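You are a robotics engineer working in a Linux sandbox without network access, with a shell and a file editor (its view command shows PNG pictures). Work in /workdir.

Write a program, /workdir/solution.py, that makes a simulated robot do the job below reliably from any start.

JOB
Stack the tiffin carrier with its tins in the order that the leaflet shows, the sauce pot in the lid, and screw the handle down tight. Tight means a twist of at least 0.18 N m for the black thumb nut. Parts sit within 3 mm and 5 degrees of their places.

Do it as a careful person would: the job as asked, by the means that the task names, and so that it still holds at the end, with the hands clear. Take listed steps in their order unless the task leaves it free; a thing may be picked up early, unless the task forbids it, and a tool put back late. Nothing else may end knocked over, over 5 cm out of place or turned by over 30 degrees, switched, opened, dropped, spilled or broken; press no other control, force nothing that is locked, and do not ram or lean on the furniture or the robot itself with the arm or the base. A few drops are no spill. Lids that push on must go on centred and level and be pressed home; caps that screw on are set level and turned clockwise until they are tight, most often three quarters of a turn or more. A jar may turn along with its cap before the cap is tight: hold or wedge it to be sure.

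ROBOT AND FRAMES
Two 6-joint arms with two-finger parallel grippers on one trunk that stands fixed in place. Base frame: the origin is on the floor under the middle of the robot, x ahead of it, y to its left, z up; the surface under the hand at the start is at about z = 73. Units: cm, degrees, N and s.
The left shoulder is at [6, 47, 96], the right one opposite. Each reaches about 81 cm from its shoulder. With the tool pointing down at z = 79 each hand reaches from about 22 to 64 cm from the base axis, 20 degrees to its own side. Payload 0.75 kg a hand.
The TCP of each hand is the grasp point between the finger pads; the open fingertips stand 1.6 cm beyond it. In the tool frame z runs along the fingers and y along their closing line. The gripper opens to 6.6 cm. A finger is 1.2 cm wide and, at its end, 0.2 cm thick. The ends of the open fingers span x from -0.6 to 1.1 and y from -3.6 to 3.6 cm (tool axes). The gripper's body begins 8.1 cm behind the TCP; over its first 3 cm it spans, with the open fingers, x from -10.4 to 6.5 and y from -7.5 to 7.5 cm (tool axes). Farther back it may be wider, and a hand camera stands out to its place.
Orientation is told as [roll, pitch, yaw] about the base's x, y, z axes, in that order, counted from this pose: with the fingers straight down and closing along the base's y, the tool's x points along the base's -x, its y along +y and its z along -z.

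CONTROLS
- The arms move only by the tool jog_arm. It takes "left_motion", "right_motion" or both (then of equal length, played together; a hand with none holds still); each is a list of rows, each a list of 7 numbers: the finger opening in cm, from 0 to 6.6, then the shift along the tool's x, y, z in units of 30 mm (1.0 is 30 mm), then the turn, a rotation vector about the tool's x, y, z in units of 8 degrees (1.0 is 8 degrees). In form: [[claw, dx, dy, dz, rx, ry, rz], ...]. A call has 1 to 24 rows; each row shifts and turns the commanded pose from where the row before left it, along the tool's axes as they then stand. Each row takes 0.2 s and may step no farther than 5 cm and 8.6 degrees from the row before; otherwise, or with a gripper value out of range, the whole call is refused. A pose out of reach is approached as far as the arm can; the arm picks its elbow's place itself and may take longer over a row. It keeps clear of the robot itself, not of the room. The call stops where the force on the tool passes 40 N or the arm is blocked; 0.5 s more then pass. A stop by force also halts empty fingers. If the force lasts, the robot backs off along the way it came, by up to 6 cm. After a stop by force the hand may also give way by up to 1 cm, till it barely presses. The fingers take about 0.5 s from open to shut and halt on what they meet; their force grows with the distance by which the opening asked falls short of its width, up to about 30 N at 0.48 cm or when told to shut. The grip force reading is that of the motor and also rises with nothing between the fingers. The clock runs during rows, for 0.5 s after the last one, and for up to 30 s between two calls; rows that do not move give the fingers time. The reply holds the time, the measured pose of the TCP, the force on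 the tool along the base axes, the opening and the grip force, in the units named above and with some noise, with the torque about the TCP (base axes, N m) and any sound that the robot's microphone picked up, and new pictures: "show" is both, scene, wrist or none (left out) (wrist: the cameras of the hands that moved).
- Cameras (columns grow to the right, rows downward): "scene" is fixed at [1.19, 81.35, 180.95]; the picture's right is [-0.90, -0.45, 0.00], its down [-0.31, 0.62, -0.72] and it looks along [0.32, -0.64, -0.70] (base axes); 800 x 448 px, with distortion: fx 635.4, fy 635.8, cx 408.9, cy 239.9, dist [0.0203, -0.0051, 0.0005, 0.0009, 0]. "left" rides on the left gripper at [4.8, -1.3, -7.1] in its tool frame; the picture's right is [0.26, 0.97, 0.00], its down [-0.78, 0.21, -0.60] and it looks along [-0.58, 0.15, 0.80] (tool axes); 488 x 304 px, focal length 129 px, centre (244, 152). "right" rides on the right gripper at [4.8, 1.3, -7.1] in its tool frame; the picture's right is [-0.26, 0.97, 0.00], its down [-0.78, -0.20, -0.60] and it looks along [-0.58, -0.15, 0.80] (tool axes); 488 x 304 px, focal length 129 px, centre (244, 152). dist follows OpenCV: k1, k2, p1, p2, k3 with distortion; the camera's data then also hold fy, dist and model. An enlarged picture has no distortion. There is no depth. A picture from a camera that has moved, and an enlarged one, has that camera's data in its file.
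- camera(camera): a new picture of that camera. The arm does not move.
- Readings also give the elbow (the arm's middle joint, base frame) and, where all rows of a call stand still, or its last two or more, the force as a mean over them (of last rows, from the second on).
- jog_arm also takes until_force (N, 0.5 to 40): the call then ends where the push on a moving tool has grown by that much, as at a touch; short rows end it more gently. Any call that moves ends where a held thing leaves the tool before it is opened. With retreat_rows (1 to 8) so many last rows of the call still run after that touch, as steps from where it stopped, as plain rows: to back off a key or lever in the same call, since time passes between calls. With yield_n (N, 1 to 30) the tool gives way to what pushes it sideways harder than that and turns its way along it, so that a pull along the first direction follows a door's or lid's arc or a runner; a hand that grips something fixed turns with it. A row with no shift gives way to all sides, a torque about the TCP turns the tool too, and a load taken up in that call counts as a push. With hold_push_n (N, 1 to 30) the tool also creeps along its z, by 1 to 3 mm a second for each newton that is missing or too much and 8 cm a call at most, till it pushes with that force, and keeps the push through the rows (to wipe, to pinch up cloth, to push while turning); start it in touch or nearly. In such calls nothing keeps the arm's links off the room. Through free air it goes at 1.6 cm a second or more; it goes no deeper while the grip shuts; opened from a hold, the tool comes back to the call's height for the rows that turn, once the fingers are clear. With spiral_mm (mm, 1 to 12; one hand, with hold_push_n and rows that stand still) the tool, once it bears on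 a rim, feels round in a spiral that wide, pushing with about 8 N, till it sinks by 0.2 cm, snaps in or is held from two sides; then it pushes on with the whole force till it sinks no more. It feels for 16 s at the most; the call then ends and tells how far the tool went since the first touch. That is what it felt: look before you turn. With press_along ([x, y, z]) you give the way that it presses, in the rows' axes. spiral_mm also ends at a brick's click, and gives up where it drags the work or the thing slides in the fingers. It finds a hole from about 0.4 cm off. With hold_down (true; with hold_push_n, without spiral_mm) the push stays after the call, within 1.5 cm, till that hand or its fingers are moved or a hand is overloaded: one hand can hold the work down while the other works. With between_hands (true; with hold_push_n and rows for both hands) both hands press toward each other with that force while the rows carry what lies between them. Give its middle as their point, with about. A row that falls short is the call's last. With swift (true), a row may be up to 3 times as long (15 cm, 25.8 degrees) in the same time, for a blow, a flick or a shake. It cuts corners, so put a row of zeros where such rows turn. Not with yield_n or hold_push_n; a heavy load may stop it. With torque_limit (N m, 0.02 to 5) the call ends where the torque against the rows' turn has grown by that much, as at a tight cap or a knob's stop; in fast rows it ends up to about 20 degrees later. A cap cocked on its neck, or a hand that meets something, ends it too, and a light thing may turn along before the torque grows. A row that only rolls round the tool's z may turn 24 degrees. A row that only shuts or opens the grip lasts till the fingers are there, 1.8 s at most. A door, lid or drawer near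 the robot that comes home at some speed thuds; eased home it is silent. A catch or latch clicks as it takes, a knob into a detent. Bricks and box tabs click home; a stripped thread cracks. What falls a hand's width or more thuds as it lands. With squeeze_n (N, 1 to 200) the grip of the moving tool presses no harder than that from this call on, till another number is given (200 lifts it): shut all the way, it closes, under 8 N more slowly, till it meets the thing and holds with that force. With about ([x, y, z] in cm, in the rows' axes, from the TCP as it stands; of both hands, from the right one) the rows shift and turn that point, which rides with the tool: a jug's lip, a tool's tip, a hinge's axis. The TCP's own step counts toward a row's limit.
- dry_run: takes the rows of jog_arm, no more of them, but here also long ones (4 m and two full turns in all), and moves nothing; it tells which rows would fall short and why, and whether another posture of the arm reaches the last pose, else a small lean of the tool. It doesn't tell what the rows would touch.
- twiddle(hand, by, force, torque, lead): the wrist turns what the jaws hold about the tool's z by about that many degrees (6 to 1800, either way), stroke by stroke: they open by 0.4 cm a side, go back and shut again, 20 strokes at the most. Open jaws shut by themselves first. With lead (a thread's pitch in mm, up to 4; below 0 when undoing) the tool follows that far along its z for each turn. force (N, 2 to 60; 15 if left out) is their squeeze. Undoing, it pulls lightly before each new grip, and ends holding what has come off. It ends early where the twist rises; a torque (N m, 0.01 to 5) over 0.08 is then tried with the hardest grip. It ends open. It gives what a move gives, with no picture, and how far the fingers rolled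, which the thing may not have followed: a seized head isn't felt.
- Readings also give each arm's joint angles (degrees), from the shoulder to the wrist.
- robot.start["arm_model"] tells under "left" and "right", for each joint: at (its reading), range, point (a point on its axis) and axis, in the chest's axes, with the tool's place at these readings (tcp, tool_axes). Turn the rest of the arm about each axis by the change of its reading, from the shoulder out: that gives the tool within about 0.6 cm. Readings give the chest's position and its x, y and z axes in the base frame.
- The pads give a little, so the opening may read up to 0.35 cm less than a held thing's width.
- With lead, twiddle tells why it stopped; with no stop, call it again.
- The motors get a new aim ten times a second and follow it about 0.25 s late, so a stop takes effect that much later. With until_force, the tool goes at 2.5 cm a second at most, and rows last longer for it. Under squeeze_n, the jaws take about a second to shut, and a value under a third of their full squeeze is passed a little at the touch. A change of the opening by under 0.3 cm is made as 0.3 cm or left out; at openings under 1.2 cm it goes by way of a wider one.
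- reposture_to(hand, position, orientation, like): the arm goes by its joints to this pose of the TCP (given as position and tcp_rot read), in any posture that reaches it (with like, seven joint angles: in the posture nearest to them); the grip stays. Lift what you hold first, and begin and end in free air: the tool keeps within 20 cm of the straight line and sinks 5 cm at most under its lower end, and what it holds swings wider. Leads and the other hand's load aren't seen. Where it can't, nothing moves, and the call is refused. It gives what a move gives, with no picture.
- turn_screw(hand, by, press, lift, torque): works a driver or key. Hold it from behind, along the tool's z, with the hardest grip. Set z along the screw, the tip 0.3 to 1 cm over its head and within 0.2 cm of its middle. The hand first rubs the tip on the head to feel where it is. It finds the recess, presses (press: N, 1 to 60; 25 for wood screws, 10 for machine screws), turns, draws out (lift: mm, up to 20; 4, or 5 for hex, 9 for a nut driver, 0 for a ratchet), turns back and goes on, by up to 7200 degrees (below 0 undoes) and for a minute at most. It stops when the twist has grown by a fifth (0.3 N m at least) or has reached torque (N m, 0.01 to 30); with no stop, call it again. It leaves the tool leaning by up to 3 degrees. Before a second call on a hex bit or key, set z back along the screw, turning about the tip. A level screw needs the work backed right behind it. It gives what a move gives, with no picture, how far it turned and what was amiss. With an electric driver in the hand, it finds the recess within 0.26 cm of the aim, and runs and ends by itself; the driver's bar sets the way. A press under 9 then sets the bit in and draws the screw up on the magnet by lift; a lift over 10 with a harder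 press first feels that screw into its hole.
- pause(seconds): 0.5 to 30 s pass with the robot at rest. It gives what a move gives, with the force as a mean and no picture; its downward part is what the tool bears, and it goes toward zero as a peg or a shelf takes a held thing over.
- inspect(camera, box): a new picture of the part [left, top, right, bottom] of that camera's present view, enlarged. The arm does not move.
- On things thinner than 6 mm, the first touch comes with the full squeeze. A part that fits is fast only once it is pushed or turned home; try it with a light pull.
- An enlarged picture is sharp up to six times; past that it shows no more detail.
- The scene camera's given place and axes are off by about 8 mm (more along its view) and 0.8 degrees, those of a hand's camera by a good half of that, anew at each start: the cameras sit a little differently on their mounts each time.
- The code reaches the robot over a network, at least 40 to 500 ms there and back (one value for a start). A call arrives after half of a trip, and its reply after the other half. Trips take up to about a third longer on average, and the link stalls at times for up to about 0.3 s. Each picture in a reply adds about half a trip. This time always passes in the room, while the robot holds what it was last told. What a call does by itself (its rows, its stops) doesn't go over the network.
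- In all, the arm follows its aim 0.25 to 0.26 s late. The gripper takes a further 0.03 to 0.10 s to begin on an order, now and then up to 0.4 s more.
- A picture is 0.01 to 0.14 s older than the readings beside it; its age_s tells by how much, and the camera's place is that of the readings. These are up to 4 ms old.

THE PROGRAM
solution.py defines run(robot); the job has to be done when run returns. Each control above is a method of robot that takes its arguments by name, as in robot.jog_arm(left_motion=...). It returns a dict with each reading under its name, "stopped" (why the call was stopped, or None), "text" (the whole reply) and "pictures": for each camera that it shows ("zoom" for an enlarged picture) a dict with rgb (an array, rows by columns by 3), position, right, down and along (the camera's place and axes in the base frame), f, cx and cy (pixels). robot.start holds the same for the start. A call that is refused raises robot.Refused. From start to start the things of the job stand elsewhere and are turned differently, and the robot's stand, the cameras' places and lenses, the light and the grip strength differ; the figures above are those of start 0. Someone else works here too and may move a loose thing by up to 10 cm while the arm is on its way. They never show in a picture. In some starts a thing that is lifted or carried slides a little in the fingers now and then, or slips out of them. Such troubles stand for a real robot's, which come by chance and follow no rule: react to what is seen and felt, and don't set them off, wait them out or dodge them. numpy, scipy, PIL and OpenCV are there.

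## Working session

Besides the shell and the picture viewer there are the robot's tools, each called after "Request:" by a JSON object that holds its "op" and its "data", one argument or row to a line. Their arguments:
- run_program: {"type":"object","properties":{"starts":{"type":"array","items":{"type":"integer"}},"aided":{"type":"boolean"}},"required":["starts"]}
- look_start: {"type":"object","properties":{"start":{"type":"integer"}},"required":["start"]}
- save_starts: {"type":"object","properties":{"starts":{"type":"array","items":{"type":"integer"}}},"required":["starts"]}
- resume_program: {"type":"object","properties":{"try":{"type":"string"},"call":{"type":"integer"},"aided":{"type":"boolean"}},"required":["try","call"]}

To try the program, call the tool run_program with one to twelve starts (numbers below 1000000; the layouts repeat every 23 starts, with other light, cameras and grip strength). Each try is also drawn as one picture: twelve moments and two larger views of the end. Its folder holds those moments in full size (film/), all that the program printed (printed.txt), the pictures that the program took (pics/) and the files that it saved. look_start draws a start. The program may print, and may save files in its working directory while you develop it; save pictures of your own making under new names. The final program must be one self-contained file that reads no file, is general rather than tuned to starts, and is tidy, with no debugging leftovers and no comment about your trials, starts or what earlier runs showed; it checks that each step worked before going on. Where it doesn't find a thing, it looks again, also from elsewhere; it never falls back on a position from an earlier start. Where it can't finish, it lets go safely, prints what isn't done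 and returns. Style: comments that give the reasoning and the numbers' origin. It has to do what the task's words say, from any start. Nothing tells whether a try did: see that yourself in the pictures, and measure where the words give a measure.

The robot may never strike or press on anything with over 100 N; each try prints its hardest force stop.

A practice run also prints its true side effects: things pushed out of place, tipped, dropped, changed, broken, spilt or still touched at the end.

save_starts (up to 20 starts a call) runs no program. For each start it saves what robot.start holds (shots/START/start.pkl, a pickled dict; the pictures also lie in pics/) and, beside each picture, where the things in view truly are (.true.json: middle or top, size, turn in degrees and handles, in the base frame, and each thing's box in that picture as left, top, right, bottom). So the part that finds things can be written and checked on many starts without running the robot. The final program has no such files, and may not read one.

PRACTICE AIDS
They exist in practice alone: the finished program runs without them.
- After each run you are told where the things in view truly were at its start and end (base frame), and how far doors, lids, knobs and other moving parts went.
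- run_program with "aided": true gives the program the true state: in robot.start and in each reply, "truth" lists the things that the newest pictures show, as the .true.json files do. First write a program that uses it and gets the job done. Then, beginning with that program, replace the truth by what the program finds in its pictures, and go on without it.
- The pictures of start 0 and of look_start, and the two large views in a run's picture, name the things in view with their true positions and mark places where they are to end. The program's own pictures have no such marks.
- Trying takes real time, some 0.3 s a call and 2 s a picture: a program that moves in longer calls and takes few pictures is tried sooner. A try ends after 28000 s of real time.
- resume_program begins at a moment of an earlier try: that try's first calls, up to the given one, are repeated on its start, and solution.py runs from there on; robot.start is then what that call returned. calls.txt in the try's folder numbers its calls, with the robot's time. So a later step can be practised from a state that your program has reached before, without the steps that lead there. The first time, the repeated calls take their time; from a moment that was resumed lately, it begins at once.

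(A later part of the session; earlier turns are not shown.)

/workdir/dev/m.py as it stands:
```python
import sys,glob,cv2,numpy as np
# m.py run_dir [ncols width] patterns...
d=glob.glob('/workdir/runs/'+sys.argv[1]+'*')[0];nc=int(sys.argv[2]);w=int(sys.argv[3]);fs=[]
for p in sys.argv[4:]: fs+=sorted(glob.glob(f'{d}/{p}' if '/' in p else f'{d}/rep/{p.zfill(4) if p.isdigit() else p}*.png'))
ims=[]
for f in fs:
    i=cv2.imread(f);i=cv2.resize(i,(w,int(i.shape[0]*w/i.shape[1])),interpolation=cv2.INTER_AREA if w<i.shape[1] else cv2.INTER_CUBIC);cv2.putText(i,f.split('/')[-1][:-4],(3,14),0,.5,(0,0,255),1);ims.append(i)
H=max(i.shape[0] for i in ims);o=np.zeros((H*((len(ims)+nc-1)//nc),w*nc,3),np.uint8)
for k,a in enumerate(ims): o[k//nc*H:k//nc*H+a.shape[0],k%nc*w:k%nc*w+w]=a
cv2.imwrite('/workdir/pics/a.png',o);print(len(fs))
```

```bash
cd /workdir && cat src/9c_worker.py
```

```text
# ---------------------------------------------------------------------------
# Taking things and putting them down
# ---------------------------------------------------------------------------

EMPTY = .12     # shut fingers that read less hold nothing: the thinnest hold is a tin's wall
GENTLE, FIRM = 10, 200      # N: a third of the full squeeze for the pot's thin plastic, and no limit


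class Worker(Scout):
    def pick(self, arm, thing, grasp):
        """Takes a thing. False if it turns out to stand elsewhere, so that the grasp must be chosen anew."""
        self.make_way(arm, thing.pose)
        arm.claw = OPEN
        self.travel(arm, shift(z=ABOVE) @ thing.pose @ grasp.pose)
        if not self.still_suits(arm, thing, grasp):
            return False
        arm.claw = grasp.opening
        arm.settle(shift(z=2.5) @ thing.pose @ grasp.pose, .3, 2)
        if not self.still_suits(arm, thing, grasp):
            return False
        thing.home = thing.pose
        self.close_on(arm, thing, grasp)
        arm.settle(shift(z=3) @ arm.tool, .5, 2, .5)
        self.track(thing, arm.picture())
        return True

    def still_suits(self, arm, thing, grasp):
        return self.confirm(thing, arm.picture()) and merit(arm, thing.pose, grasp, Room(self.world, thing)) is not None

    def close_on(self, arm, thing, grasp):
        goal = thing.pose @ grasp.pose
        arm.settle(shift(z=1) @ goal, .2, 3)
        arm.settle(goal, step=.5)
        debug("at", thing.name, arm.miss(goal), arm.force)
        if arm.force[2] > TOUCH:        # a fingertip bears on something, and would scrape along it
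            arm.move(shift(z=.3) @ arm.tool, .3)
        arm.grip(0, squeeze_n=GENTLE if thing.kind == "pot" else FIRM)
        debug("shut", arm.gap, grasp.width, arm.miss(goal))
        if not grasp.width - .45 < arm.gap < grasp.width + .3 or arm.gap < EMPTY:
            self.withdraw(arm, grasp.opening)
            raise Trouble(f"the fingers missed the {thing.name}")
        thing.grasp = grasp
        thing.place = Place(inv(arm.tool) @ thing.pose, HELD, arm)

    def make_way(self, arm, pose):
        """Parks the other hand if it is near where this one is to work."""
        if apart(self.other(arm).tool, pose) < 30:
            self.park(self.other(arm))

    def withdraw(self, arm, opening, height=ABOVE):
        """Opens and rises. A leaning finger may be under what it held, so it first backs out."""
        arm.grip(opening)
        if leaning(arm.tool):
            arm.move(arm.tool @ shift(z=-2), .5)
        arm.move(shift(z=height) @ arm.tool)

    def put(self, arm, place):
        thing = self.load(arm)
        self.make_way(arm, place)
        self.travel(arm, shift(z=2.5) @ place @ inv(thing.place.pose))
        with contextlib.suppress(Lost):     # what has swung far swings back as it touches down
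            self.track(thing, arm.picture())
        goal = place @ inv(thing.place.pose)
        arm.settle(shift(z=.8) @ goal, .3, 3)
        arm.settle(goal, .2, 2, .3)
        debug("put", thing.name, arm.miss(goal), arm.force)
        thing.place = self.resting(thing, thing.pose)
        self.withdraw(arm, thing.grasp.opening)
        arm.grip(OPEN)
        self.confirm(thing, arm.picture())

    def relocate(self, thing, wanted, added=(), turning=False):
        """Moves a thing, which may be in a hand already, to a place that is `wanted`. False if there is no way to."""
        plan = plan_move(self.world, thing, wanted, added, turning)
        if plan:
            arm, grasp, place = plan
            debug("relocate", thing.name, arm.name, pp(place), grasp.cost, turning)
            if thing.place.hand or self.pick(arm, thing, grasp):
                self.put(arm, place)
        return bool(plan)

    def put_back(self, thing):
        """Takes a thing to a free place of the board, or else, if it is in a hand, to where it came from."""
        if not self.relocate(thing, lambda place, room: best_merit(self.right, thing, place, room, True) or -3):
            if not thing.place.hand:
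                raise Trouble(f"the {thing.name} could not be taken")
            self.put(thing.place.hand, thing.home)

    def fetch(self, thing):
        """Gets a thing upright into the right hand, held so that it can go onto the carrier."""
        arm = self.right
        if thing not in self.world.things:
            self.seek(thing)
        useful, any_grasp = (functools.partial(best_merit, arm, thing, useful=flag) for flag in (True, False))
        for _ in range(12):
            if self.load(arm) is thing:
                return
            room, toppled = Room(self.world, thing), posture(thing.kind, thing.pose) != UPRIGHT
            options = ranked(arm, thing, thing.pose, room, useful=True)
            if options and not toppled:
                self.pick(arm, thing, options[0][1])
            elif not (toppled and self.relocate(thing, useful, turning=True) or self.relocate(thing, useful)):
                # Second best is a place from which the right hand can move it on.
                if ranked(arm, thing, thing.pose, room) or not self.relocate(thing, any_grasp):
                    break
        raise Trouble(f"the {thing.name} could not be taken")
```

```bash
cd /workdir && cat src/7_arm.py
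```

```text
# ---------------------------------------------------------------------------
# Moving an arm
# ---------------------------------------------------------------------------

OPEN = 6.6
# Friction holds each joint until its command is this far ahead (degrees, measured on the arms).
PLAY = np.array([.15, .8, .35, .18, .22, .15])
TOUCH = 7       # N: in free air, the upward force reads 5 at the most


class Stopped(Trouble):
    """The robot ended a move early."""


def between(a, b, step, turn):
    """Poses from a (left out) to b on a straight line, `step` cm and `turn` degrees apart at the most."""
    way = to_vector(inv(a) @ b)
    count = int(max(np.linalg.norm(way[:3]) / step, np.linalg.norm(way[3:]) / turn)) + 1
    return [a @ from_vector(way * i / count) for i in range(1, count + 1)]


class Arm(Linkage):
    """One arm. `read` is its reading, `aim` its command, and `tool` where it really is."""

    def __init__(self, robot, name):
        self.robot, self.name, self.side = robot, name, 1 if name == "right" else -1
        start = robot.start
        self.read = shift()
        self.note(start)
        self.aim, self.claw, self.gain = self.read, OPEN, np.ones(3, np.float32)
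        self.play, self.synced = np.zeros(6), False
        super().__init__(np.add(start["chest position"], start["arm_model"][name]["point"][1]),
                         inv(self.read) @ camera_pose(start["pictures"][name]))
        self.parked = self.forward([30 * self.side, -30, 110, 0, 100, 0])       # high up, near its shoulder

    def note(self, reply):
        before, self.read = self.read, shift(*reply[self.name + "_position"])
        self.read[:3, :3] = Rotation.from_euler("xyz", reply[self.name + "_tcp_rot"], degrees=True).as_matrix()
        self.read = self.read @ DOWN
        self.gap, self.force = reply[self.name + "_finger_gap"], np.array(reply[self.name + "_ft_force"])
        self.reply = reply
        # The tool's local error outlasts small moves.
        if (np.abs(to_vector(inv(before) @ self.read)) > [6, 6, 6, 12, 12, 12]).any():
            self.stance = Place(shift(), STANCE)

    @property
    def tool(self):
        return self.true(self.read) @ self.stance.pose

    def blocks(self, gap=None):
        return hand_blocks(round(self.gap if gap is None else gap, 1), self.side)

    def send(self, aims, **options):
        """Commands a row for each pose, or more where it would pass a row's limits of 5 cm and 8.6 degrees."""
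        aims = [pose for a, b in zip([self.aim] + aims, aims) for pose in between(a, b, 4.8, 8.4)]
        for first in range(0, len(aims), 24):
            path, sag = [self.aim] + aims[first:first + 24], self.sag()
            rows = [[self.claw, *(to_vector(inv(a) @ b) / [3, 3, 3, 8, 8, 8]).tolist()] for a, b in zip(path, path[1:])]
            self.note(self.robot.jog_arm(**{self.name + "_motion": rows}, **options))
            self.aim = path[-1]
            for step in np.diff([self.joints(pose) for pose in path], axis=0):
                self.play = np.clip(self.play + step, -PLAY, PLAY)
            if self.reply["stopped"]:
                self.guess_aim(sag)
                raise Stopped(f"the {self.name} arm stopped: {self.reply['stopped']}")

    def sag(self):
        """How far the joints' commands are ahead of them on account of the weight that they bear."""
        return self.joints(self.aim) - self.play - self.joints(self.read)

    def guess_aim(self, sag):
        """After a call that chose its own end, the command is known only roughly."""
        self.aim, self.play, self.synced = self.forward(self.joints(self.read) + sag), np.zeros(6), False

    def sync(self):
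        """Rows are steps from a command that no reading tells. A move by joints sets it to a known pose."""
        if not self.synced:
            angles = Rotation.from_matrix((self.aim @ DOWN)[:3, :3]).as_euler("xyz", degrees=True)
            self.note(self.robot.reposture_to(hand=self.name, position=self.aim[:3, 3].tolist(),
                                              orientation=angles.tolist()))
            self.synced = True

    def follow(self, angles, **options):
        """Goes through joint readings. The command leads each joint by its sag and, while it turns, its play."""
        way = np.clip(np.diff([self.joints(self.read), *angles], axis=0) / .06, -1, 1)
        self.send([self.forward(q) for q in angles + way * PLAY + self.sag()], **options)

    def move(self, goal, step=1., **options):
        poses = between(self.read, self.as_read(goal @ inv(self.stance.pose)), step, min(4 * step, 6))
        self.follow([self.joints(pose) for pose in poses], **options)

    def nudge(self, turns):
        """Turns some joints a little, and leaves the others at rest in the middle of their play."""
        self.follow([self.joints(self.read) + turns])

    def miss(self, goal, at=np.eye(4)):
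        """How far a frame `at` on the tool is from where `goal` wants it: a shift and a turn, in the base's axes."""
        now, wanted = self.tool @ at, goal @ at
        return np.r_[wanted[:3, 3] - now[:3, 3], to_vector(wanted @ inv(now))[3:]]

    def settle(self, goal, within=.15, tries=5, step=1., **options):
        """Moves, and moves again by what friction and sag have left over, unless it has touched down."""
        for _ in range(tries):
            self.move(goal, step, **options)
            miss = self.miss(goal)
            if self.force[2] > TOUCH or np.linalg.norm(miss[:3]) < within and np.linalg.norm(miss[3:]) < 5 * within:
                return

    def trim(self, goal, points, within, tries=12):
        """Brings points on the tool over their places at `goal`, by the wrist alone.

        The joints stick and slip by some tenths of a degree, which is least harm at the wrist.
        Each try lands anew, and a joint that is near enough is left alone.
        """
        for attempt in range(tries):
            now = carry(self.tool, points)
            miss = (carry(goal, points) - now)[:, :2]
            if np.linalg.norm(miss, axis=1).max() < within * (1 + attempt / tries):
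                return
            _, pivots, axes = self.chain(self.joints(self.read))
            effect = np.array([np.cross(axes[j], now - pivots[j])[:, :2].ravel() * RAD for j in (3, 4, 5)]).T
            turns = np.linalg.solve(effect.T @ effect + 1e-4 * np.eye(3), effect.T @ miss.ravel())
            size = np.abs(effect * turns).max(0)
            self.nudge(np.r_[0, 0, 0, turns * (size >= min(.6 * within, size.max()))])

    def roll(self, to, step=23., **options):
        """Turns the last joint alone to an angle; a row that only rolls may turn 24 degrees. True if it got there."""
        turn, sag = to - self.joints(self.aim)[5], self.sag()
        count = min(int(abs(turn) / step) + 1, 24)
        rows = [[self.claw, 0, 0, 0, 0, 0, turn / count / 8]] * count
        self.note(self.robot.jog_arm(**{self.name + "_motion": rows}, **options))
        if self.reply["stopped"]:
            self.guess_aim(sag)
        else:
            self.aim, self.play[5] = self.aim @ turn_z(turn), np.sign(turn) * PLAY[5]
        return not self.reply["stopped"]

    def grip(self, opening, **options):
        self.claw = float(opening)
        self.send([self.aim] * 3, **options)

    def develop(self, data):
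        """A picture also tells the newest reading: the arm creeps on for a second after a move."""
        picture = Picture(data, self)
        self.read = picture.read
        return picture

    def picture(self):
        return self.develop(self.robot.camera(camera=self.name)["pictures"][self.name])

    def zoom(self, whole, point, radius):
        """An enlarged picture of what lies within `radius` cm of a point, or None if that is out of view."""
        point = carry(inv(whole.camera()), [point])
        size = np.array(whole.rgb.shape[1::-1])
        middle = whole.pixels(point)[0]
        if point[0, 2] < 1 or (middle < 0).any() or (middle > size).any():
            return None
        # Away from the picture's middle the wide lens stretches things by 1 / cos^2 of the angle.
        pixels = radius * whole.f * np.linalg.norm(point) / point[0, 2] ** 2
        half = size / 2 * np.clip(2 * pixels / size[1], 1 / 6, 1)
        middle = np.clip(middle, half, size - half)
        reply = self.robot.inspect(camera=self.name, box=np.r_[middle - half, middle + half].tolist())
        return self.develop(reply["pictures"]["zoom"])
```

```bash
cd /workdir && cat src/5_world.py; cat src/3_shapes.py | head -220
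```

```text
# ---------------------------------------------------------------------------
# The world: the things' poses and the arms' errors, adjusted together to all
# that the pictures have shown. The joint readings repeat to a tenth of a
# millimetre but are off by millimetres and degrees; the pictures tell by how much.
# ---------------------------------------------------------------------------

# How far an upright pose may be from its first guess: shifts in cm and turns in degrees, in its own axes.
FLAT = np.array([3, 3, .03, .15, .15, 20])      # on the board
LOOSE = np.array([3, 3, .6, 15, 15, 20])        # over its edge, or not yet known
HELD = np.array([.4, .4, .4, 5, 5, 5])          # in the fingers
STANCE = np.array([.03, .03, .03, .06, .06, .06])       # a tool, beyond what its arm's fifteen errors explain
BENT = np.array([.15, .15, .15, .6, .6, .6])        # the same under a load or a push


# The rounds of a search: its blur as a share of the spread, the share of poses kept, the outline points used.
BREEDING = [(.25, .05, 60), (.2, .035, 100), (.13, .025, 100), (.1, .02, 150), (.06, .015, 150), (.03, .01, 200),
            (0, .007, 200), (0, 0, 250)]
PENALTY = .012      # of two poses that fit alike, the one nearer to the guess wins


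def levelled(pose, z=BOARD_TOP):
    return shift(z=z - pose[2, 3]) @ upright(pose)


def own_axes(spread, pose):
    """Six numbers that are meant for an upright thing, for one that may be lying."""
    vertical = np.tile(pose[2, :3] ** 2, 2)
    return np.repeat(spread[0::3], 3) * (1 - vertical) + np.repeat(spread[2::3], 3) * vertical


class Place:
    """A pose that holds for a while: where a thing stands, how it sits in a hand, or a tool's local error."""

    def __init__(self, pose, spread, hand=None, guess=None):
        self.pose, self.spread, self.hand = pose, np.asarray(spread, float), hand
        self.guess = pose if guess is None else guess


class Thing:
    def __init__(self, name, kind, place=None):
        self.name, self.kind, self.place, self.solids = name, kind, place, tuple(SHAPES[kind])
        self.top = kind, name.split()[0], shift()       # what shows from above: its kind, colour and pose
        self.grasp = self.home = None       # how it was last taken, and from where
        self.match = .7     # a true fit matches at least this share of its outline, a false one about .4

    @property
    def pose(self):
        hand = self.place.hand
        return hand.tool @ self.place.pose if hand else self.place.pose


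class Sighting:
    """A fit, with the weight that is left once its shared errors are allowed for."""

    def __init__(self, fit, place):
        self.pose, self.best, self.place, self.trust = fit.pose, fit.best, place, 1.
        picture, hand = fit.picture, place.hand
        self.viewer = (picture.arm, picture.read, picture.stance)
        self.holder = hand and (hand, hand.read, hand.stance)
        # The shapes hold to 0.15 mm. Blur shifts an outline by a quarter pixel, which reads as depth.
        ray = np.r_[inv(fit.pose)[:3, 3] - fit.points.mean(0), 0, 0, 0]
        size = np.sqrt(fit.points.var(0).sum())
        floor = np.diag([.015] * 3 + [.015 / size / RAD] * 3) ** 2
        floor += np.outer(ray, ray) * (ray @ ray) * (.25 / picture.f / size) ** 2
        self.information = np.linalg.inv(np.linalg.inv(fit.information) + floor)

    def linearise(self):
        """The misfit, and its slopes by all that it depends on."""
        arm, read, stance = self.viewer
        tool, pose = arm.true(read) @ stance.pose, self.place.pose
        movers = [(-1, arm, read, stance, tool)]
        if self.place.hand is arm:
            pose, movers = tool @ pose, []
        elif self.holder:
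            hand, read, stance = self.holder
            movers.append((1, hand, read, stance, hand.true(read) @ stance.pose))
            pose = movers[1][-1] @ pose
        camera = tool @ arm.lens()
        slopes = {self.place: np.eye(6), arm: np.c_[np.zeros((6, 9)), -frame_twists(pose, camera)]}
        for sign, mover, read, stance, frame in movers:
            slopes.setdefault(mover, np.zeros((6, 15)))[:, :9] = sign * mover.error_twists(pose, read)
            slopes[stance] = sign * frame_twists(pose, frame)
        return to_vector(inv(camera @ self.pose) @ pose) - self.best, slopes


class World:
    def __init__(self, arms):
        self.arms, self.things, self.board = arms, [], None
        self.sightings, self.lasting = [], None       # the first `lasting` sightings are kept for good

    def adjust(self, rounds=3):
        """Gauss-Newton over all errors and places; sightings that disagree with the rest lose weight."""
        for turn in range(rounds):
            terms = [s.linearise() for s in self.sightings]
            places = [p for p in dict.fromkeys(p for _, slopes in terms for p in slopes) if p not in self.arms]
            spreads = [a.SPREAD for a in self.arms] + [p.spread for p in places]
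            ends = np.cumsum([len(spread) for spread in spreads])
            index = dict(zip(self.arms + places, np.split(np.arange(ends[-1]), ends[:-1])))
            off = np.concatenate([a.errors for a in self.arms] + [to_vector(inv(p.guess) @ p.pose) for p in places])
            matrix = np.diag(np.concatenate(spreads) ** -2.)
            pull = -matrix @ off
            for sighting, (misfit, slopes) in zip(self.sightings, terms):
                if turn:
                    sighting.trust = 1 / (1 + misfit @ sighting.information @ misfit / 15)
                columns, slope = np.concatenate([index[p] for p in slopes]), np.hstack(list(slopes.values()))
                weighted = slope.T @ sighting.information * sighting.trust
                matrix[np.ix_(columns, columns)] += weighted @ slope
                pull[columns] -= weighted @ misfit
            step = np.linalg.solve(matrix, pull)
            for arm in self.arms:
                arm.errors += step[index[arm]]
            for place in places:
                place.pose = place.pose @ from_vector(step[index[place]])

    def outline(self, picture, thing, pose):
        """What a picture shows of a thing at `pose`; other things, and the other hand, may hide it."""
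        camera = picture.camera()
        others = [(inv(o.pose), o.solids) for o in self.things if o not in (thing, self.board)]
        others += [(inv(arm.tool), arm.blocks()) for arm in self.arms
                   if arm is not picture.arm and picture.stance is picture.arm.stance]

        def hidden(points):
            covered = np.zeros(len(points), bool)
            for frame, solids in others:
                local, eye = carry(frame @ pose, points), carry(frame, camera[:3, 3])
                if bounds(solids).hides(local, eye, 0.).any():
                    for solid in solids:
                        covered |= solid.hides(local, eye, 0.)
            return covered

        return picture.outline(thing.solids, inv(camera) @ pose, hidden)

    def explore(self, pictures, thing, pose, spread, pivot, count):
        """The pose, within about `spread` round `pivot`, whose outline lies best on the pictures' edges.

        Rims, food and neighbouring parts give many parallel edges, on which a fit that only goes
        downhill would come to rest. So poses are drawn at random, and the best are bred ever more narrowly.
        """
        views, chance = [], np.random.default_rng(0)
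        for picture in pictures:
            points, directions = self.outline(picture, thing, pose)
            if len(points) >= 12:
                order = chance.permutation(len(points))
                seen = inv(picture.camera()) @ pose
                scale = picture.f / np.linalg.norm(carry(seen, points), axis=1).mean()      # pixels to a cm
                views.append((picture, seen, points[order], directions[order], scale))
                pivot = shift(*points.mean(0)) if pivot is None else pivot
        if not views:
            return pose
        slack = .15 if len(views) > 1 else 0.       # cm by which two cameras may disagree

        def moves(draws):
            poses = np.tile(np.eye(4), (len(draws), 1, 1))
            poses[:, :3, 3] = draws[:, :3] * spread[:3]
            poses[:, :3, :3] = Rotation.from_rotvec(draws[:, 3:] * spread[3:], degrees=True).as_matrix()
            return pivot @ poses @ inv(pivot)

        draws = chance.standard_normal((count, 6)) * chance.uniform(0, 1, (count, 1))
        for coarse, kept, size in BREEDING:
            poses = moves(draws)
            merit = -PENALTY * np.abs(draws).sum(1)
            for picture, seen, points, directions, scale in views:
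                blur = max(1., scale * slack, scale * coarse * spread[0])
                merit += picture.scores(seen @ poses, points[:size], directions[:size], blur) / len(views)
            best = draws[np.argsort(-merit)[:int(kept * count) + 1]]
            a, b, c = best[chance.integers(len(best), size=(3, count // 5))]
            draws = np.r_[best, a + (b - c) * chance.uniform(0, .7, (len(a), 1))]
        return pose @ moves(best[:1])[0]

    def fit(self, picture, thing, doubt, pose=None):
        """Fits a thing that is within `doubt` cm of its pose (or of `pose`), without any effect on what is known."""
        camera = picture.camera()
        pose = picture.pose_of(thing) if pose is None else pose
        spread = np.minimum(thing.place.spread + own_axes([0, 0, 1, 2, 2, 0], pose) * doubt,
                            np.repeat([1, 8], 3) * doubt)
        reach = min(doubt * picture.f / np.linalg.norm(camera[:3, 3] - pose[:3, 3]), 30)
        if thing is not self.board and reach > 3:
            likely = spread * own_axes([1, 1, .5, .5, .5, 1], pose)
            pose, reach = self.explore([picture], thing, pose, likely, None, 1000), 2.5
        points, directions = self.outline(picture, thing, pose)
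        return picture.fit(points, directions, inv(camera) @ pose, spread, reach) if len(points) >= 12 else None

    def refine(self, pictures, things, doubts, least=.5):
        """Fits things in all pictures, ever more narrowly, and keeps the fits that match `least` of the outline.

        Returns the matches of the first thing.
        """
        if self.lasting:
            del self.sightings[self.lasting:-40]
        earlier = len(self.sightings)
        for doubt in doubts:
            fits = [(self.fit(picture, thing, doubt), thing) for thing in things for picture in pictures]
            fits = [(fit, thing) for fit, thing in fits if fit and fit.match >= least]
            self.sightings[earlier:] = [Sighting(fit, thing.place) for fit, thing in fits]
            self.adjust()
        return [fit.match for fit, thing in fits if thing is things[0]]

    def inside(self, points):
        """How far within the board's edge points lie, seen from above."""
        return ([44, 17] - np.abs(carry(inv(self.board.pose), points)[..., :2])).min(-1)

    def ground(self, points):
        """The height of the board or the table under points."""
        return np.where(self.inside(points) > 0, BOARD_TOP, TABLE_TOP)


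# ---------------------------------------------------------------------------
# The parts' shapes. Sizes were measured in close-up pictures. Each part's
# origin is the middle of its underside, and x runs through its ears.
# ---------------------------------------------------------------------------

def _between(start, step, low, high):
    """Where the lines start + t * step enter and leave the span from low to high."""
    step = np.where(np.abs(step) < 1e-9, 1e-9, step)
    a, b = (low - start) / step, (high - start) / step
    return np.minimum(a, b), np.maximum(a, b)


def _within(start, step, radius):
    """Where the lines start + t * step enter and leave a cylinder round the z axis."""
    a = (step[:, :2] ** 2).sum(1) + 1e-12
    b = (start[:, :2] * step[:, :2]).sum(1)
    square = b * b - a * ((start[:, :2] ** 2).sum(1) - radius ** 2)
    root = np.sqrt(np.maximum(square, 0))
    return np.where(square > 0, (-b - root) / a, 9.), np.where(square > 0, (-b + root) / a, -9.)


class Cylinder:
    """Upright, perhaps bored. `edges` names what counts: top, its far side, bottom, sides, hole, hole underneath."""

    def __init__(self, radius, low, high, x=0., bore=0., edges="tbsh"):
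        self.radius, self.low, self.high, self.bore, self.edges = radius, low, high, bore, edges
        self.foot = np.array([x, 0., 0.])

    def lines(self, eye, step):
        """Points on the edges, about `step` apart, and the edges' directions there."""
        x, y, _ = eye - self.foot
        for key, radius, z in (("t", self.radius, self.high), ("f", self.radius, self.high),
                               ("b", self.radius, self.low), ("h", self.bore, self.high), ("u", self.bore, self.low)):
            if key in self.edges and radius:
                a = np.linspace(0, 2 * np.pi, int(6 + 2 * np.pi * radius / step), endpoint=False)
                a = a[x * np.cos(a) + y * np.sin(a) < radius] if key == "f" else a
                yield (self.foot + np.c_[radius * np.cos(a), radius * np.sin(a), np.full_like(a, z)],
                       np.c_[-np.sin(a), np.cos(a), 0 * a])
        if "s" in self.edges and np.hypot(x, y) > self.radius:
            z = np.linspace(self.low, self.high, int(4 + (self.high - self.low) / step))[1:-1]
            for side in (1, -1):
                a = np.arctan2(y, x) + side * np.arccos(self.radius / np.hypot(x, y))
                yield (self.foot + self.radius * np.array([np.cos(a), np.sin(a), 0]) + np.outer(z, UP),
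                       np.tile(UP, (len(z), 1)))

    def hides(self, points, eye, grow):
        start, step = points - self.foot, eye - points
        enter, leave = _between(start[:, 2], step[:, 2], self.low - grow, self.high + grow)
        a, b = _within(start, step, self.radius + grow)
        enter, leave = np.maximum(np.maximum(enter, a), 0), np.minimum(np.minimum(leave, b), 1)
        a, b = _within(start, step, self.bore - grow) if self.bore > max(grow, 0) else (9., -9.)
        return (enter < leave) & ((enter < a) | (leave > b))

    def distance(self, points):
        r = np.linalg.norm(points[:, :2] - self.foot[:2], axis=1)
        side = np.maximum(r - self.radius, self.bore - r if self.bore else -9.)
        end = np.maximum(self.low - points[:, 2], points[:, 2] - self.high)
        return np.hypot(np.maximum(side, 0), np.maximum(end, 0))

    def moved(self, x, z):
        return Cylinder(self.radius, self.low + z, self.high + z, self.foot[0] + x, self.bore, self.edges)

    def skin(self):
        """Points on the side and the top, a centimetre apart at the most."""
        rings = [(self.radius, z) for z in np.linspace(self.low, self.high, int(2 + self.high - self.low))]
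        rings += [(radius, self.high) for radius in np.arange(self.radius - 1, self.bore, -1)]
        return self.foot + [[radius * np.cos(a), radius * np.sin(a), z] for radius, z in rings
                            for a in np.linspace(0, 2 * np.pi, int(2 + 7 * radius), endpoint=False)]


class Block:
    """A box given by its spans in the frame `pose`. `edges` names the axes whose edges show."""

    def __init__(self, x, y, z, pose=np.eye(4), edges="xyz"):
        spans = np.array([x, y, z], float)
        self.pose = pose @ shift(*spans.mean(1))
        self.half, self.edges = np.abs(spans[:, 1] - spans[:, 0]) / 2, edges

    def lines(self, eye, step):
        for axis, a, b in itertools.product(range(3), (1, -1), (1, -1)):
            if "xyz"[axis] in self.edges:
                t = np.linspace(-1, 1, int(4 + 2 * self.half[axis] / step))[1:-1]
                points = np.roll(np.c_[t, np.full_like(t, a), np.full_like(t, b)], axis, 1) * self.half
                yield carry(self.pose, points), np.tile(self.pose[:3, axis], (len(t), 1))

    def hides(self, points, eye, grow):
        start = carry(inv(self.pose), points)
        enter, leave = _between(start, carry(inv(self.pose), eye) - start, -self.half - grow, self.half + grow)
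        return np.maximum(enter.max(1), 0) < np.minimum(leave.min(1), 1)

    def distance(self, points):
        return np.linalg.norm(np.maximum(np.abs(carry(inv(self.pose), points)) - self.half, 0), axis=1)

    def moved(self, x, z):
        return Block(*np.c_[-self.half, self.half], shift(x, 0, z) @ self.pose, self.edges)

    def skin(self, step=1.):
        grid = itertools.product(*(np.linspace(-h, h, int(2 + 2 * h / step)) for h in self.half))
        return carry(self.pose, list(grid))


class Bar(Block):
    """A block with rounded edges, of which only the silhouette shows."""

    def __init__(self, x, y, z, radius, pose=np.eye(4)):
        super().__init__(x, y, z, pose)
        self.radius = radius

    def lines(self, eye, step):
        for points, directions in Block(*np.c_[-self.half, self.half] + [self.radius, -self.radius]).lines(eye, step):
            normal = np.cross(directions[0], carry(inv(self.pose), eye) - points[0])
            normal *= np.sign(normal @ points[0]) / np.linalg.norm(normal)
            if (normal * points[0] >= 0).all():
                yield carry(self.pose, points + self.radius * normal), directions @ self.pose[:3, :3].T

    def hides(self, points, eye, grow):
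        return super().hides(points, eye, grow - .42 * self.radius)      # the largest box inside it

    def moved(self, x, z):
        return Bar(*np.c_[-self.half, self.half], self.radius, shift(x, 0, z) @ self.pose)


def outline(solids, eye, step, within=None):
    """The edge points of a shape that show from `eye`, with their directions."""
    found = [(p, d, np.full(len(p), i)) for i, solid in enumerate(solids) for p, d in solid.lines(eye, step)]
    points, directions, owner = (np.concatenate(column) for column in zip(*found))
    if within:
        keep = within(points)
        points, directions, owner = points[keep], directions[keep], owner[keep]
    keep = np.ones(len(points), bool)
    for i, solid in enumerate(solids):
        # Shrunk by 0.1 mm, a solid doesn't hide its own edges; where two solids meet there is no edge.
        keep &= ~solid.hides(points, eye, -.012) & ((owner == i) | (solid.distance(points) > .02))
    return points[keep], directions[keep]


BOARD_TOP = 73.8        # the table at 73, and 0.8 of board
TABLE_TOP = 73.
ROD_X, ROD_TOP = 7.4, 18.5
RODS = np.array([[ROD_X, 0, 0], [-ROD_X, 0, 0]])
TIN_RADIUS, TIN_HEIGHT = 5.49, 3.6


def ears(low, high, root, edges="x"):
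    return [solid for s in (1, -1) for solid in (
        Cylinder(1.095, low, high, x=s * ROD_X, bore=.368),
        Block((s * root, s * 6.8), (-.695, .695), (low, high), edges=edges))]


def handle_leg(s):
    return Block((-.2, .2), (-.69, .69), (.1, 4.3), pose=shift(s * 4.62, 0, .2) @ turn_y(-s * 23.3), edges="z")


SHAPES = {
    "board": [Block((-44, 44), (-17, 17), (0, .8), edges="xy")],
    "frame": [Cylinder(.3, .7, ROD_TOP, x=x, edges="ts") for x in RODS[:, 0]]
             + [Cylinder(5.6, .4, .8, edges="t"), Block((-8.5, 8.5), (-1.1, 1.1), (.4, .8), edges="xy")],
    "tin": [Cylinder(TIN_RADIUS, .2, TIN_HEIGHT, bore=5.2, edges="fbs"), Cylinder(5.25, 0, 2., edges="")]
           + ears(2.28, 3.3, 5.4),
    "lid": [Cylinder(5.59, .12, .42), Cylinder(2.6, .3, 1.6, bore=2.27, edges="tsh")] + ears(.13, .9, 5.42, "xy"),
    "pot": [Cylinder(2., 0, 1, edges="b"), Cylinder(2.2, .21, 2.2, edges="bs"), Cylinder(2.225, 2.1, 2.62, edges="fb")],
    "handle": [Bar((-3.25, 3.25), (-.85, .85), (3.65, 5.2), .3), handle_leg(1), handle_leg(-1)] + ears(0, .41, 4.5),
    "nut": [Cylinder(1.28, .6, 2., bore=.35), Cylinder(.78, 0, .7, bore=.49, edges="bsu")],
}

# How the parts can rest on a level plane, in each of their postures. The handle
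# lies on the rims of its ears and on its grip, which is 5 mm thinner.
UPRIGHT, LYING, INVERTED = range(3)
RESTS = {kind: [shift()] for kind in SHAPES}
RESTS["nut"] += [shift(-1.3, 0, 1.3) @ turn_y(90), shift(z=2) @ turn_y(180)]
RESTS["handle"] += [shift(z=1.1) @ turn_x(93)]
ROUND = ("pot", "nut")


def posture(kind, pose):
    return min(round(tilt(pose) / 90), len(RESTS[kind]) - 1)


def roll_to(direction):
    """The turn of a lying nut about its axis that makes a direction its underside."""
    return turn_z(np.arctan2(direction[1], direction[0]) / RAD)


# A finger, as two convex pieces in the tool's frame with y counted from its pad:
# the tip's size is in the robot's data, the rest was measured in the hand's pictures.
FINGER = [np.array([[x, y, z] for x, thick, z in piece for y in (0, thick)]) for piece in (
    [(1.1, .25, 1.6), (-.6, .25, 1.6), (1.9, 1.7, -3.5), (-3., 1.7, -6.)],
    [(1.8, 2., -3.), (2.9, 2.2, -3.8), (3.3, 2.2, -5.), (3.1, 2.2, -8.1), (-3., 2.2, -8.1), (-3., 2.2, -6.)])]


def fingers(gap):
    return [(piece + [0, gap / 2, 0]) * [1, side, 1] for piece in FINGER for side in (1, -1)]


@functools.lru_cache(None)
def hand_blocks(gap, side):
    """The hand as blocks in the tool's frame: the fingers in slices, their rail, motor and both cameras."""
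    blocks = [Block((-2.8, 2.8), (-7.5, 7.5), (-11.2, -8.1)), Block((-3.2, 3.2), (-3.6, 3.6), (-23, -11)),
              Block((-10.4, -2), (-2.4, 2.4), (-13.5, -8.4)), Block((3, 6.5), (side * -.4, side * 3), (-10, -6.5))]
    for x, thick, z in (((-.8, 1.2), .45, (1.6, .9)), ((-1.3, 1.5), .85, (.9, -.5)),
                        ((-2.1, 1.9), 1.55, (-.5, -3)), ((-3, 3.3), 2.2, (-3, -8.1))):
        blocks += [Block(x, (s * gap / 2, s * (gap / 2 + thick)), z) for s in (1, -1)]
    return tuple(blocks)


@functools.lru_cache(None)
def skin(solids):
    return np.vstack([solid.skin() for solid in solids])


@functools.lru_cache(None)
def corners(blocks):
    return np.vstack([block.skin(99) for block in blocks])


@functools.lru_cache(None)
def bounds(solids):
    return Block(*np.c_[skin(solids).min(0) - .1, skin(solids).max(0) + .1])
```

```bash
cd /workdir && cat runs/055_start143/printed.txt; cat runs/055_start133/printed.txt; cat dev/x0.py; cat dev/x5.py; cat dev/mk.sh; cat dev/full.py; cat dev/util.py
```

```text
Trouble: the fingers missed a nut on its rod
Trouble: the fingers missed a nut on its rod
Trouble: the handle is not where it was
Giving up: the parts keep coming out of place
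Not done: fitting the nut 2, tightening the nuts.
Trouble: the handle is not where it was
Trouble: the right arm stopped: stopped in row 7 (right hand): the held thing left the tool; the commanded pose is now the measured one
Trouble: the handle is not where it was
Trouble: the handle is not where it was
Trouble: the right arm stopped: stopped in row 21 (right hand): the force on the tool passed its limit at 47 N (the readings are from after the stop); the commanded pose is now the measured one
Trouble: the handle is not where it was
Giving up: six tries at one step have failed
Not done: fitting the handle, fitting the nut 1, fitting the nut 2, tightening the nuts.
def fake_arm(robot):
    rb = Counted(robot, 0)
    st = dict(robot.start); st['arm_model'] = {'right': {'point': [0, [6, -47, 0]]}}
    st['pictures'] = rb.camera(camera='right')['pictures']
    rb.start = st
    arm = Arm(rb, 'right'); arm.claw = 0
    return rb, arm
def state(rb):
    tr = rb.camera(camera='left')['truth']
    out = {}
    for t in tr:
        n = t['name']
        if n in ('carrier lid', 'orange sauce pot', 'carrier handle', 'carrier frame') or (n == 'black thumb nut' and t['centre'][2] > 80):
            out[n.split()[-1]] = (*t['centre'], t['yaw'], t['tilt'])
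    return out
def hopped(s): return not all(k in s for k in ('handle','pot','lid')) or s['handle'][4] > 2 or abs(s['handle'][2]-92.4) > .25 or abs(s['pot'][2]-90.7) > .25 or abs(s['lid'][2]-89.8) > .25
def tr(r):
    for t in r['truth']:
        if t['name'] in ('carrier frame', 'carrier handle', 'black thumb nut', 'carrier lid'): print('   ', t['name'], t['centre'], t['yaw'], t['tilt'])
def pics(rb):
    tr(rb.camera(camera='left')); rb.camera(camera='right')
    rb.inspect(camera='left', box=[220, 100, 301, 151]); rb.inspect(camera='right', box=[170, 90, 291, 166])
def run(robot):
    rb = Counted(robot, 0)
    print(robot.start['text']); pics(rb)
    r = rb.jog_arm(right_motion=[[0, 0, 0, 0, 0, 0, 0]] * 3, squeeze_n=200); print(r['text']); pics(rb)
#!/bin/bash
# mk.sh tail.py : build solution.py from src + dev harness + tail
cd /workdir; cat src/[1-9]*.py dev/harness.py $(for f in "$@"; do echo dev/$f; done) > solution.py
_run = run
class _Enough(BaseException): pass
_note = Arm.note
def _n2(s, reply):
    if getattr(s.robot, 'n', 0) > 2300: raise _Enough()
    _note(s, reply)
Arm.note = _n2
def run(robot):
    t0 = time.time(); rb = Counted(robot)
    try: _run(rb)
    except _Enough: print('CALL BUDGET SPENT')
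    print('calls', rb.n, 'real', round(time.time() - t0), 'sim', rb.last.get('time'))
def reshape(job):
    for t in job.part.values():
        if t is not job.frame: t.solids=tuple(SHAPES[t.kind])
    job.frame.solids=tuple(SHAPES['frame'])+tuple(s.moved(*job.seat[n].pose[[0,2],3]) for n in job.seat if job.part[n] not in job.world.things for s in job.part[n].solids)
def say(arm,tag): print(NOW(),tag,arm.reply['text'].split('\n')[:1],arm.reply['stopped'],pp(arm.tool),arm.force,arm.reply['right_ft_torque'],arm.gap,arm.joints(arm.read))
def upgrade(job):
    """Brings a job saved by run 037 up to date."""
    job.fitted=[job.part[n] for n in job.seat if job.part[n] not in job.world.things];job.finished=False
    for t in job.part.values():
        if not hasattr(t,'grasp'): t.grasp=t.home=None
        if t.kind=='handle' and t in job.fitted:
            g=[g for g in grasps('handle',1) if g.fits and not g.cost]
            t.grasp=max(g,key=lambda g:job.right.ease(job.frame.pose@job.seat['handle'].pose@g.pose))
    for a in job.arms:
        t=job.load(a) or (job.part['nut 1'] if a is job.right and hasattr(job,'grasp') and job.part['handle'] in job.fitted else None)
        if t and hasattr(job,'grasp'): t.grasp,t.home=job.grasp[a],job.home[a]
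    return job
def finish(job, tighten=True):
    try:
        for _ in range(8):
            if job.unfitted(): job.persist(job.fit_next); save(job,'installed '+job.fitted[-1].name)
        if tighten: print({name: job.persist(job.tighten, job.seat[name]) for name in ("nut 2", "nut 1", "nut 2")})
        job.finished=True
    except Trouble as e: print('GIVE UP',e)
    job.leave()
```

```bash
cd /workdir && ls runs/055_start143 | head; ls runs/055_start143/pics | wc -l; head -c 1500 runs/055_start143/calls.txt; echo; wc -l runs/055_start143/calls.txt; cat dev/harness.py; cat dev/lg.py dev/p.py; for s in 132 134 135 136 137 138 139 140 141 142; do echo $s $(wc -l < runs/055_start$s/calls.txt) $(tail -1 runs/055_start$s/calls.txt | cut -c1-60); cat runs/055_start$s/printed.txt; done
```

```text
calls.txt
film
film.png
pics
printed.txt
solution.py
1226
1 1.8 s jog_arm
2 3.1 s jog_arm
3 4.7 s jog_arm
4 5.6 s reposture_to
5 9.8 s jog_arm
6 10.7 s reposture_to
7 12.3 s jog_arm
8 12.5 s camera
9 15.2 s jog_arm
10 15.3 s camera
11 19.2 s jog_arm
12 19.4 s camera
13 22.7 s jog_arm
14 22.8 s camera
15 25.6 s jog_arm
16 25.7 s camera
17 28.6 s jog_arm
18 28.8 s camera
19 31.7 s jog_arm
20 31.8 s camera
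21 35.8 s jog_arm
22 37.4 s jog_arm
23 37.5 s camera
24 40.3 s jog_arm
25 40.4 s camera
26 44.1 s jog_arm
27 44.3 s camera
28 47.7 s jog_arm
29 47.9 s camera
30 50.6 s jog_arm
31 50.7 s camera
32 53.6 s jog_arm
33 53.8 s camera
34 56.7 s jog_arm
35 56.8 s camera
36 60.8 s jog_arm
37 80.0 s jog_arm
38 80.1 s camera
39 80.4 s inspect
40 86.0 s jog_arm
41 86.2 s camera
42 87.8 s jog_arm
43 88.7 s jog_arm
44 88.8 s camera
45 90.2 s jog_arm
46 91.2 s jog_arm
47 92.5 s jog_arm
48 93.9 s jog_arm
49 95.8 s jog_arm
50 96.8 s jog_arm
51 97.0 s camera
52 100.1 s jog_arm
53 100.2 s camera
54 101.5 s jog_arm
55 102.4 s jog_arm
56 103.6 s jog_arm
57 104.7 s jog_arm
58 106.1 s jog_arm
59 107.8 s jog_arm
60 109.2 s jog_arm
61 109.4 s camera
62 115.0 s jog_arm
63 115.1 s camera
64 116.6 s jog_arm
65 117.5 s jog_arm
66 117.6 s camera
67 119.0 s jog_arm
68 119.8 s jog_arm
69 120.7 s jog_arm
70 121.7 s jog_arm
71 123.1 s jog_arm
72 125.0 s jog_arm
73 125.1 s camera
74 130.5 s jog_arm
75 135.6 s jog_arm
76 135.8 s camera
77 137.1 s jog_arm
78 137.2 s camera
79 137.4 s camera
80 137.8 s inspect
81 138.0 s inspect
82 140.0 s jog_arm
83 140.1 s camera
84 14
1416 runs/055_start143/calls.txt
import pickle, time, sys, os, glob, traceback
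np.set_printoptions(precision=2, suppress=True, linewidth=200, legacy="1.25")
class Counted:
    def __init__(s, robot, n=0): s.r, s.n, s.start, s.Refused, s.last = robot, n, robot.start, robot.Refused, robot.start
    def __getattr__(s, k):
        f = getattr(s.r, k)
        def call(**a):
            s.last = f(**a); s.n += 1
            if k in ('camera', 'inspect'):
                os.makedirs('rep', exist_ok=True)
                for name, p in s.last['pictures'].items():
                    cv2.imwrite('rep/%04d_%s.png' % (s.n, name), p['rgb'][:, :, ::-1]); pickle.dump({q: v for q, v in p.items() if q != 'rgb'}, open('rep/%04d_%s.pkl' % (s.n, name), 'wb'))
            else: open('moves.txt', 'a').write('%d %s %s\n' % (s.n, k, s.last['text'].replace('\n', ' | ')))
            return s.last
        return call
class _P(pickle.Pickler):
    def persistent_id(s, o):
        if isinstance(o, Counted): return 'robot'
        if isinstance(o, type) and o.__name__ in globals() and globals()[o.__name__] is o and o.__module__ == Counted.__module__: return 'c:' + o.__name__
        if isinstance(o, dict) and 'pictures' in o: return 'reply'
        if o is Grasp: return 'c:Grasp'
        if _rb[0] and o is _rb[0].Refused: return 'refused'
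def save(job, tag='', extra=None, name='state'):
    rb = job.arms[0].robot; os.makedirs('rep', exist_ok=True)
    with open(f'rep/{name}_{rb.n}.pkl', 'wb') as f: _P(f).dump((job, extra))
    if tag: debug('SAVED', tag)
def load(robot, path, cls=None, extra=False):
    rb = Counted(robot, int(path.split('_')[-1][:-4])) if hasattr(robot, 'Refused') else robot
    class U(pickle.Unpickler):
        def persistent_load(s, p): return rb if p == 'robot' else getattr(robot, 'Refused', KeyError) if p == 'refused' else getattr(robot, 'start', {}) if p == 'reply' else globals().get(p[2:], Job)
    job, e = U(open(path, 'rb')).load()
    if cls: job.__class__ = cls
    return (job, e) if extra else job
def resume(robot, run, n, cls=None): return load(robot, glob.glob(f'/workdir/runs/{run}*/rep/state_{n}.pkl')[0], cls)
LOG = [None]
def debug(*a): print(NOW(), *[round(float(x), 2) if isinstance(x, (float, np.floating)) else x for x in a], file=LOG[0], flush=True)
_rb = [None]
def NOW(): return '[%s]' % (_rb[0].n if _rb[0] else '')
_init = Counted.__init__
def _i2(s, *a): _init(s, *a); _rb[0] = s
Counted.__init__ = _i2
def pp(T): return '%s h%.1f t%.1f' % (T[:3, 3], heading(T), tilt(T))
#ONLINE
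LOG[0] = open('log.txt', 'a')
def _wrap(cls, name):
    f = getattr(cls, name)
    def g(self, *a, **k):
        save(self, '', (a, k), name)
        return f(self, *a, **k)
    setattr(cls, name, g)
for _n in ("observe", "pick", "gauge", "examine", "seek"):
    for _c in (Scout, Worker, Fitter, Screwer, Job):
        if _n in _c.__dict__: _wrap(_c, _n)
import sys,re,glob
# lg.py RUN_START from to [pattern]
d=glob.glob('/workdir/runs/%s*'%sys.argv[1])[0]; a,b=int(sys.argv[2]),int(sys.argv[3]); pat=sys.argv[4] if len(sys.argv)>4 else '.'
txt=open(d+'/log.txt').read()
for blk in re.split(r'\n(?=\[\d+\] )',txt):
    m=re.match(r'\[(\d+)\]',blk)
    if not m or not a<=int(m[1])<=b: continue
    if 'TROUBLE' in blk: blk=m[0]+' TROUBLE '+'>'.join(re.findall(r', in (\w+)',blk)[1:])+' :: '+blk.strip().split('\n')[-1][:110]
    if re.search(pat,blk): print(re.sub(r' +',' ',blk.replace('\n',' '))[:260])
import sys,glob,os
# p.py RUN ncols width from to [kinds]: montage of a run's own pictures
run,nc,w,a,b=sys.argv[1:6]; kinds=sys.argv[6].split(',') if len(sys.argv)>6 else ['left','right','zoom']
d=glob.glob('/workdir/runs/'+run+'*')[0]
fs=sorted((int(os.path.basename(f).split('_')[0]),os.path.basename(f)) for f in glob.glob(d+'/pics/*.png'))
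os.system(f'python /workdir/dev/m.py {run} {nc} {w} '+' '.join('pics/'+f for n,f in fs if int(a)<=n<=int(b) and f.split('_')[1][:-4] in kinds))
132 1095 1095 1313.1 s jog_arm
The carrier is stacked; its nuts have borne 0.42 and 0.29 N m.
134 1151 1151 1657.8 s jog_arm
Trouble: the left arm stopped: stopped in row 6 (left hand): the held thing left the tool; the commanded pose is now the measured one
The carrier is stacked; its nuts have borne 0.34 and 0.27 N m.
135 1096 1096 1352.4 s jog_arm
The carrier is stacked; its nuts have borne 0.29 and 0.27 N m.
136 1080 1080 1691.7 s jog_arm
Trouble: the yellow tin is not where it was
The carrier is stacked; its nuts have borne 0.35 and 0.29 N m.
137 1389 1389 1836.6 s jog_arm
Trouble: the green tin would not go on
Trouble: the fingers missed a nut on its rod
Trouble: the fingers missed a nut on its rod
The carrier is stacked; its nuts have borne 0.47 and 0.32 N m.
138 1081 1081 1359.6 s jog_arm
The carrier is stacked; its nuts have borne 0.28 and 0.27 N m.
139 1052 1052 1282.9 s jog_arm
The carrier is stacked; its nuts have borne 0.29 and 0.26 N m.
140 1145 1145 1805.0 s jog_arm
Trouble: the pot is not where it was
The carrier is stacked; its nuts have borne 0.27 and 0.26 N m.
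141 1150 1150 1626.1 s jog_arm
Trouble: the fingers missed the handle
Trouble: the fingers missed the handle
The carrier is stacked; its nuts have borne 0.31 and 0.30 N m.
142 1163 1163 1836.5 s jog_arm
Trouble: the yellow tin is not where it was
Trouble: the right arm stopped: stopped in row 6 (right hand): the held thing left the tool; the commanded pose is now the measured one
The carrier is stacked; its nuts have borne 0.27 and 0.27 N m.
```

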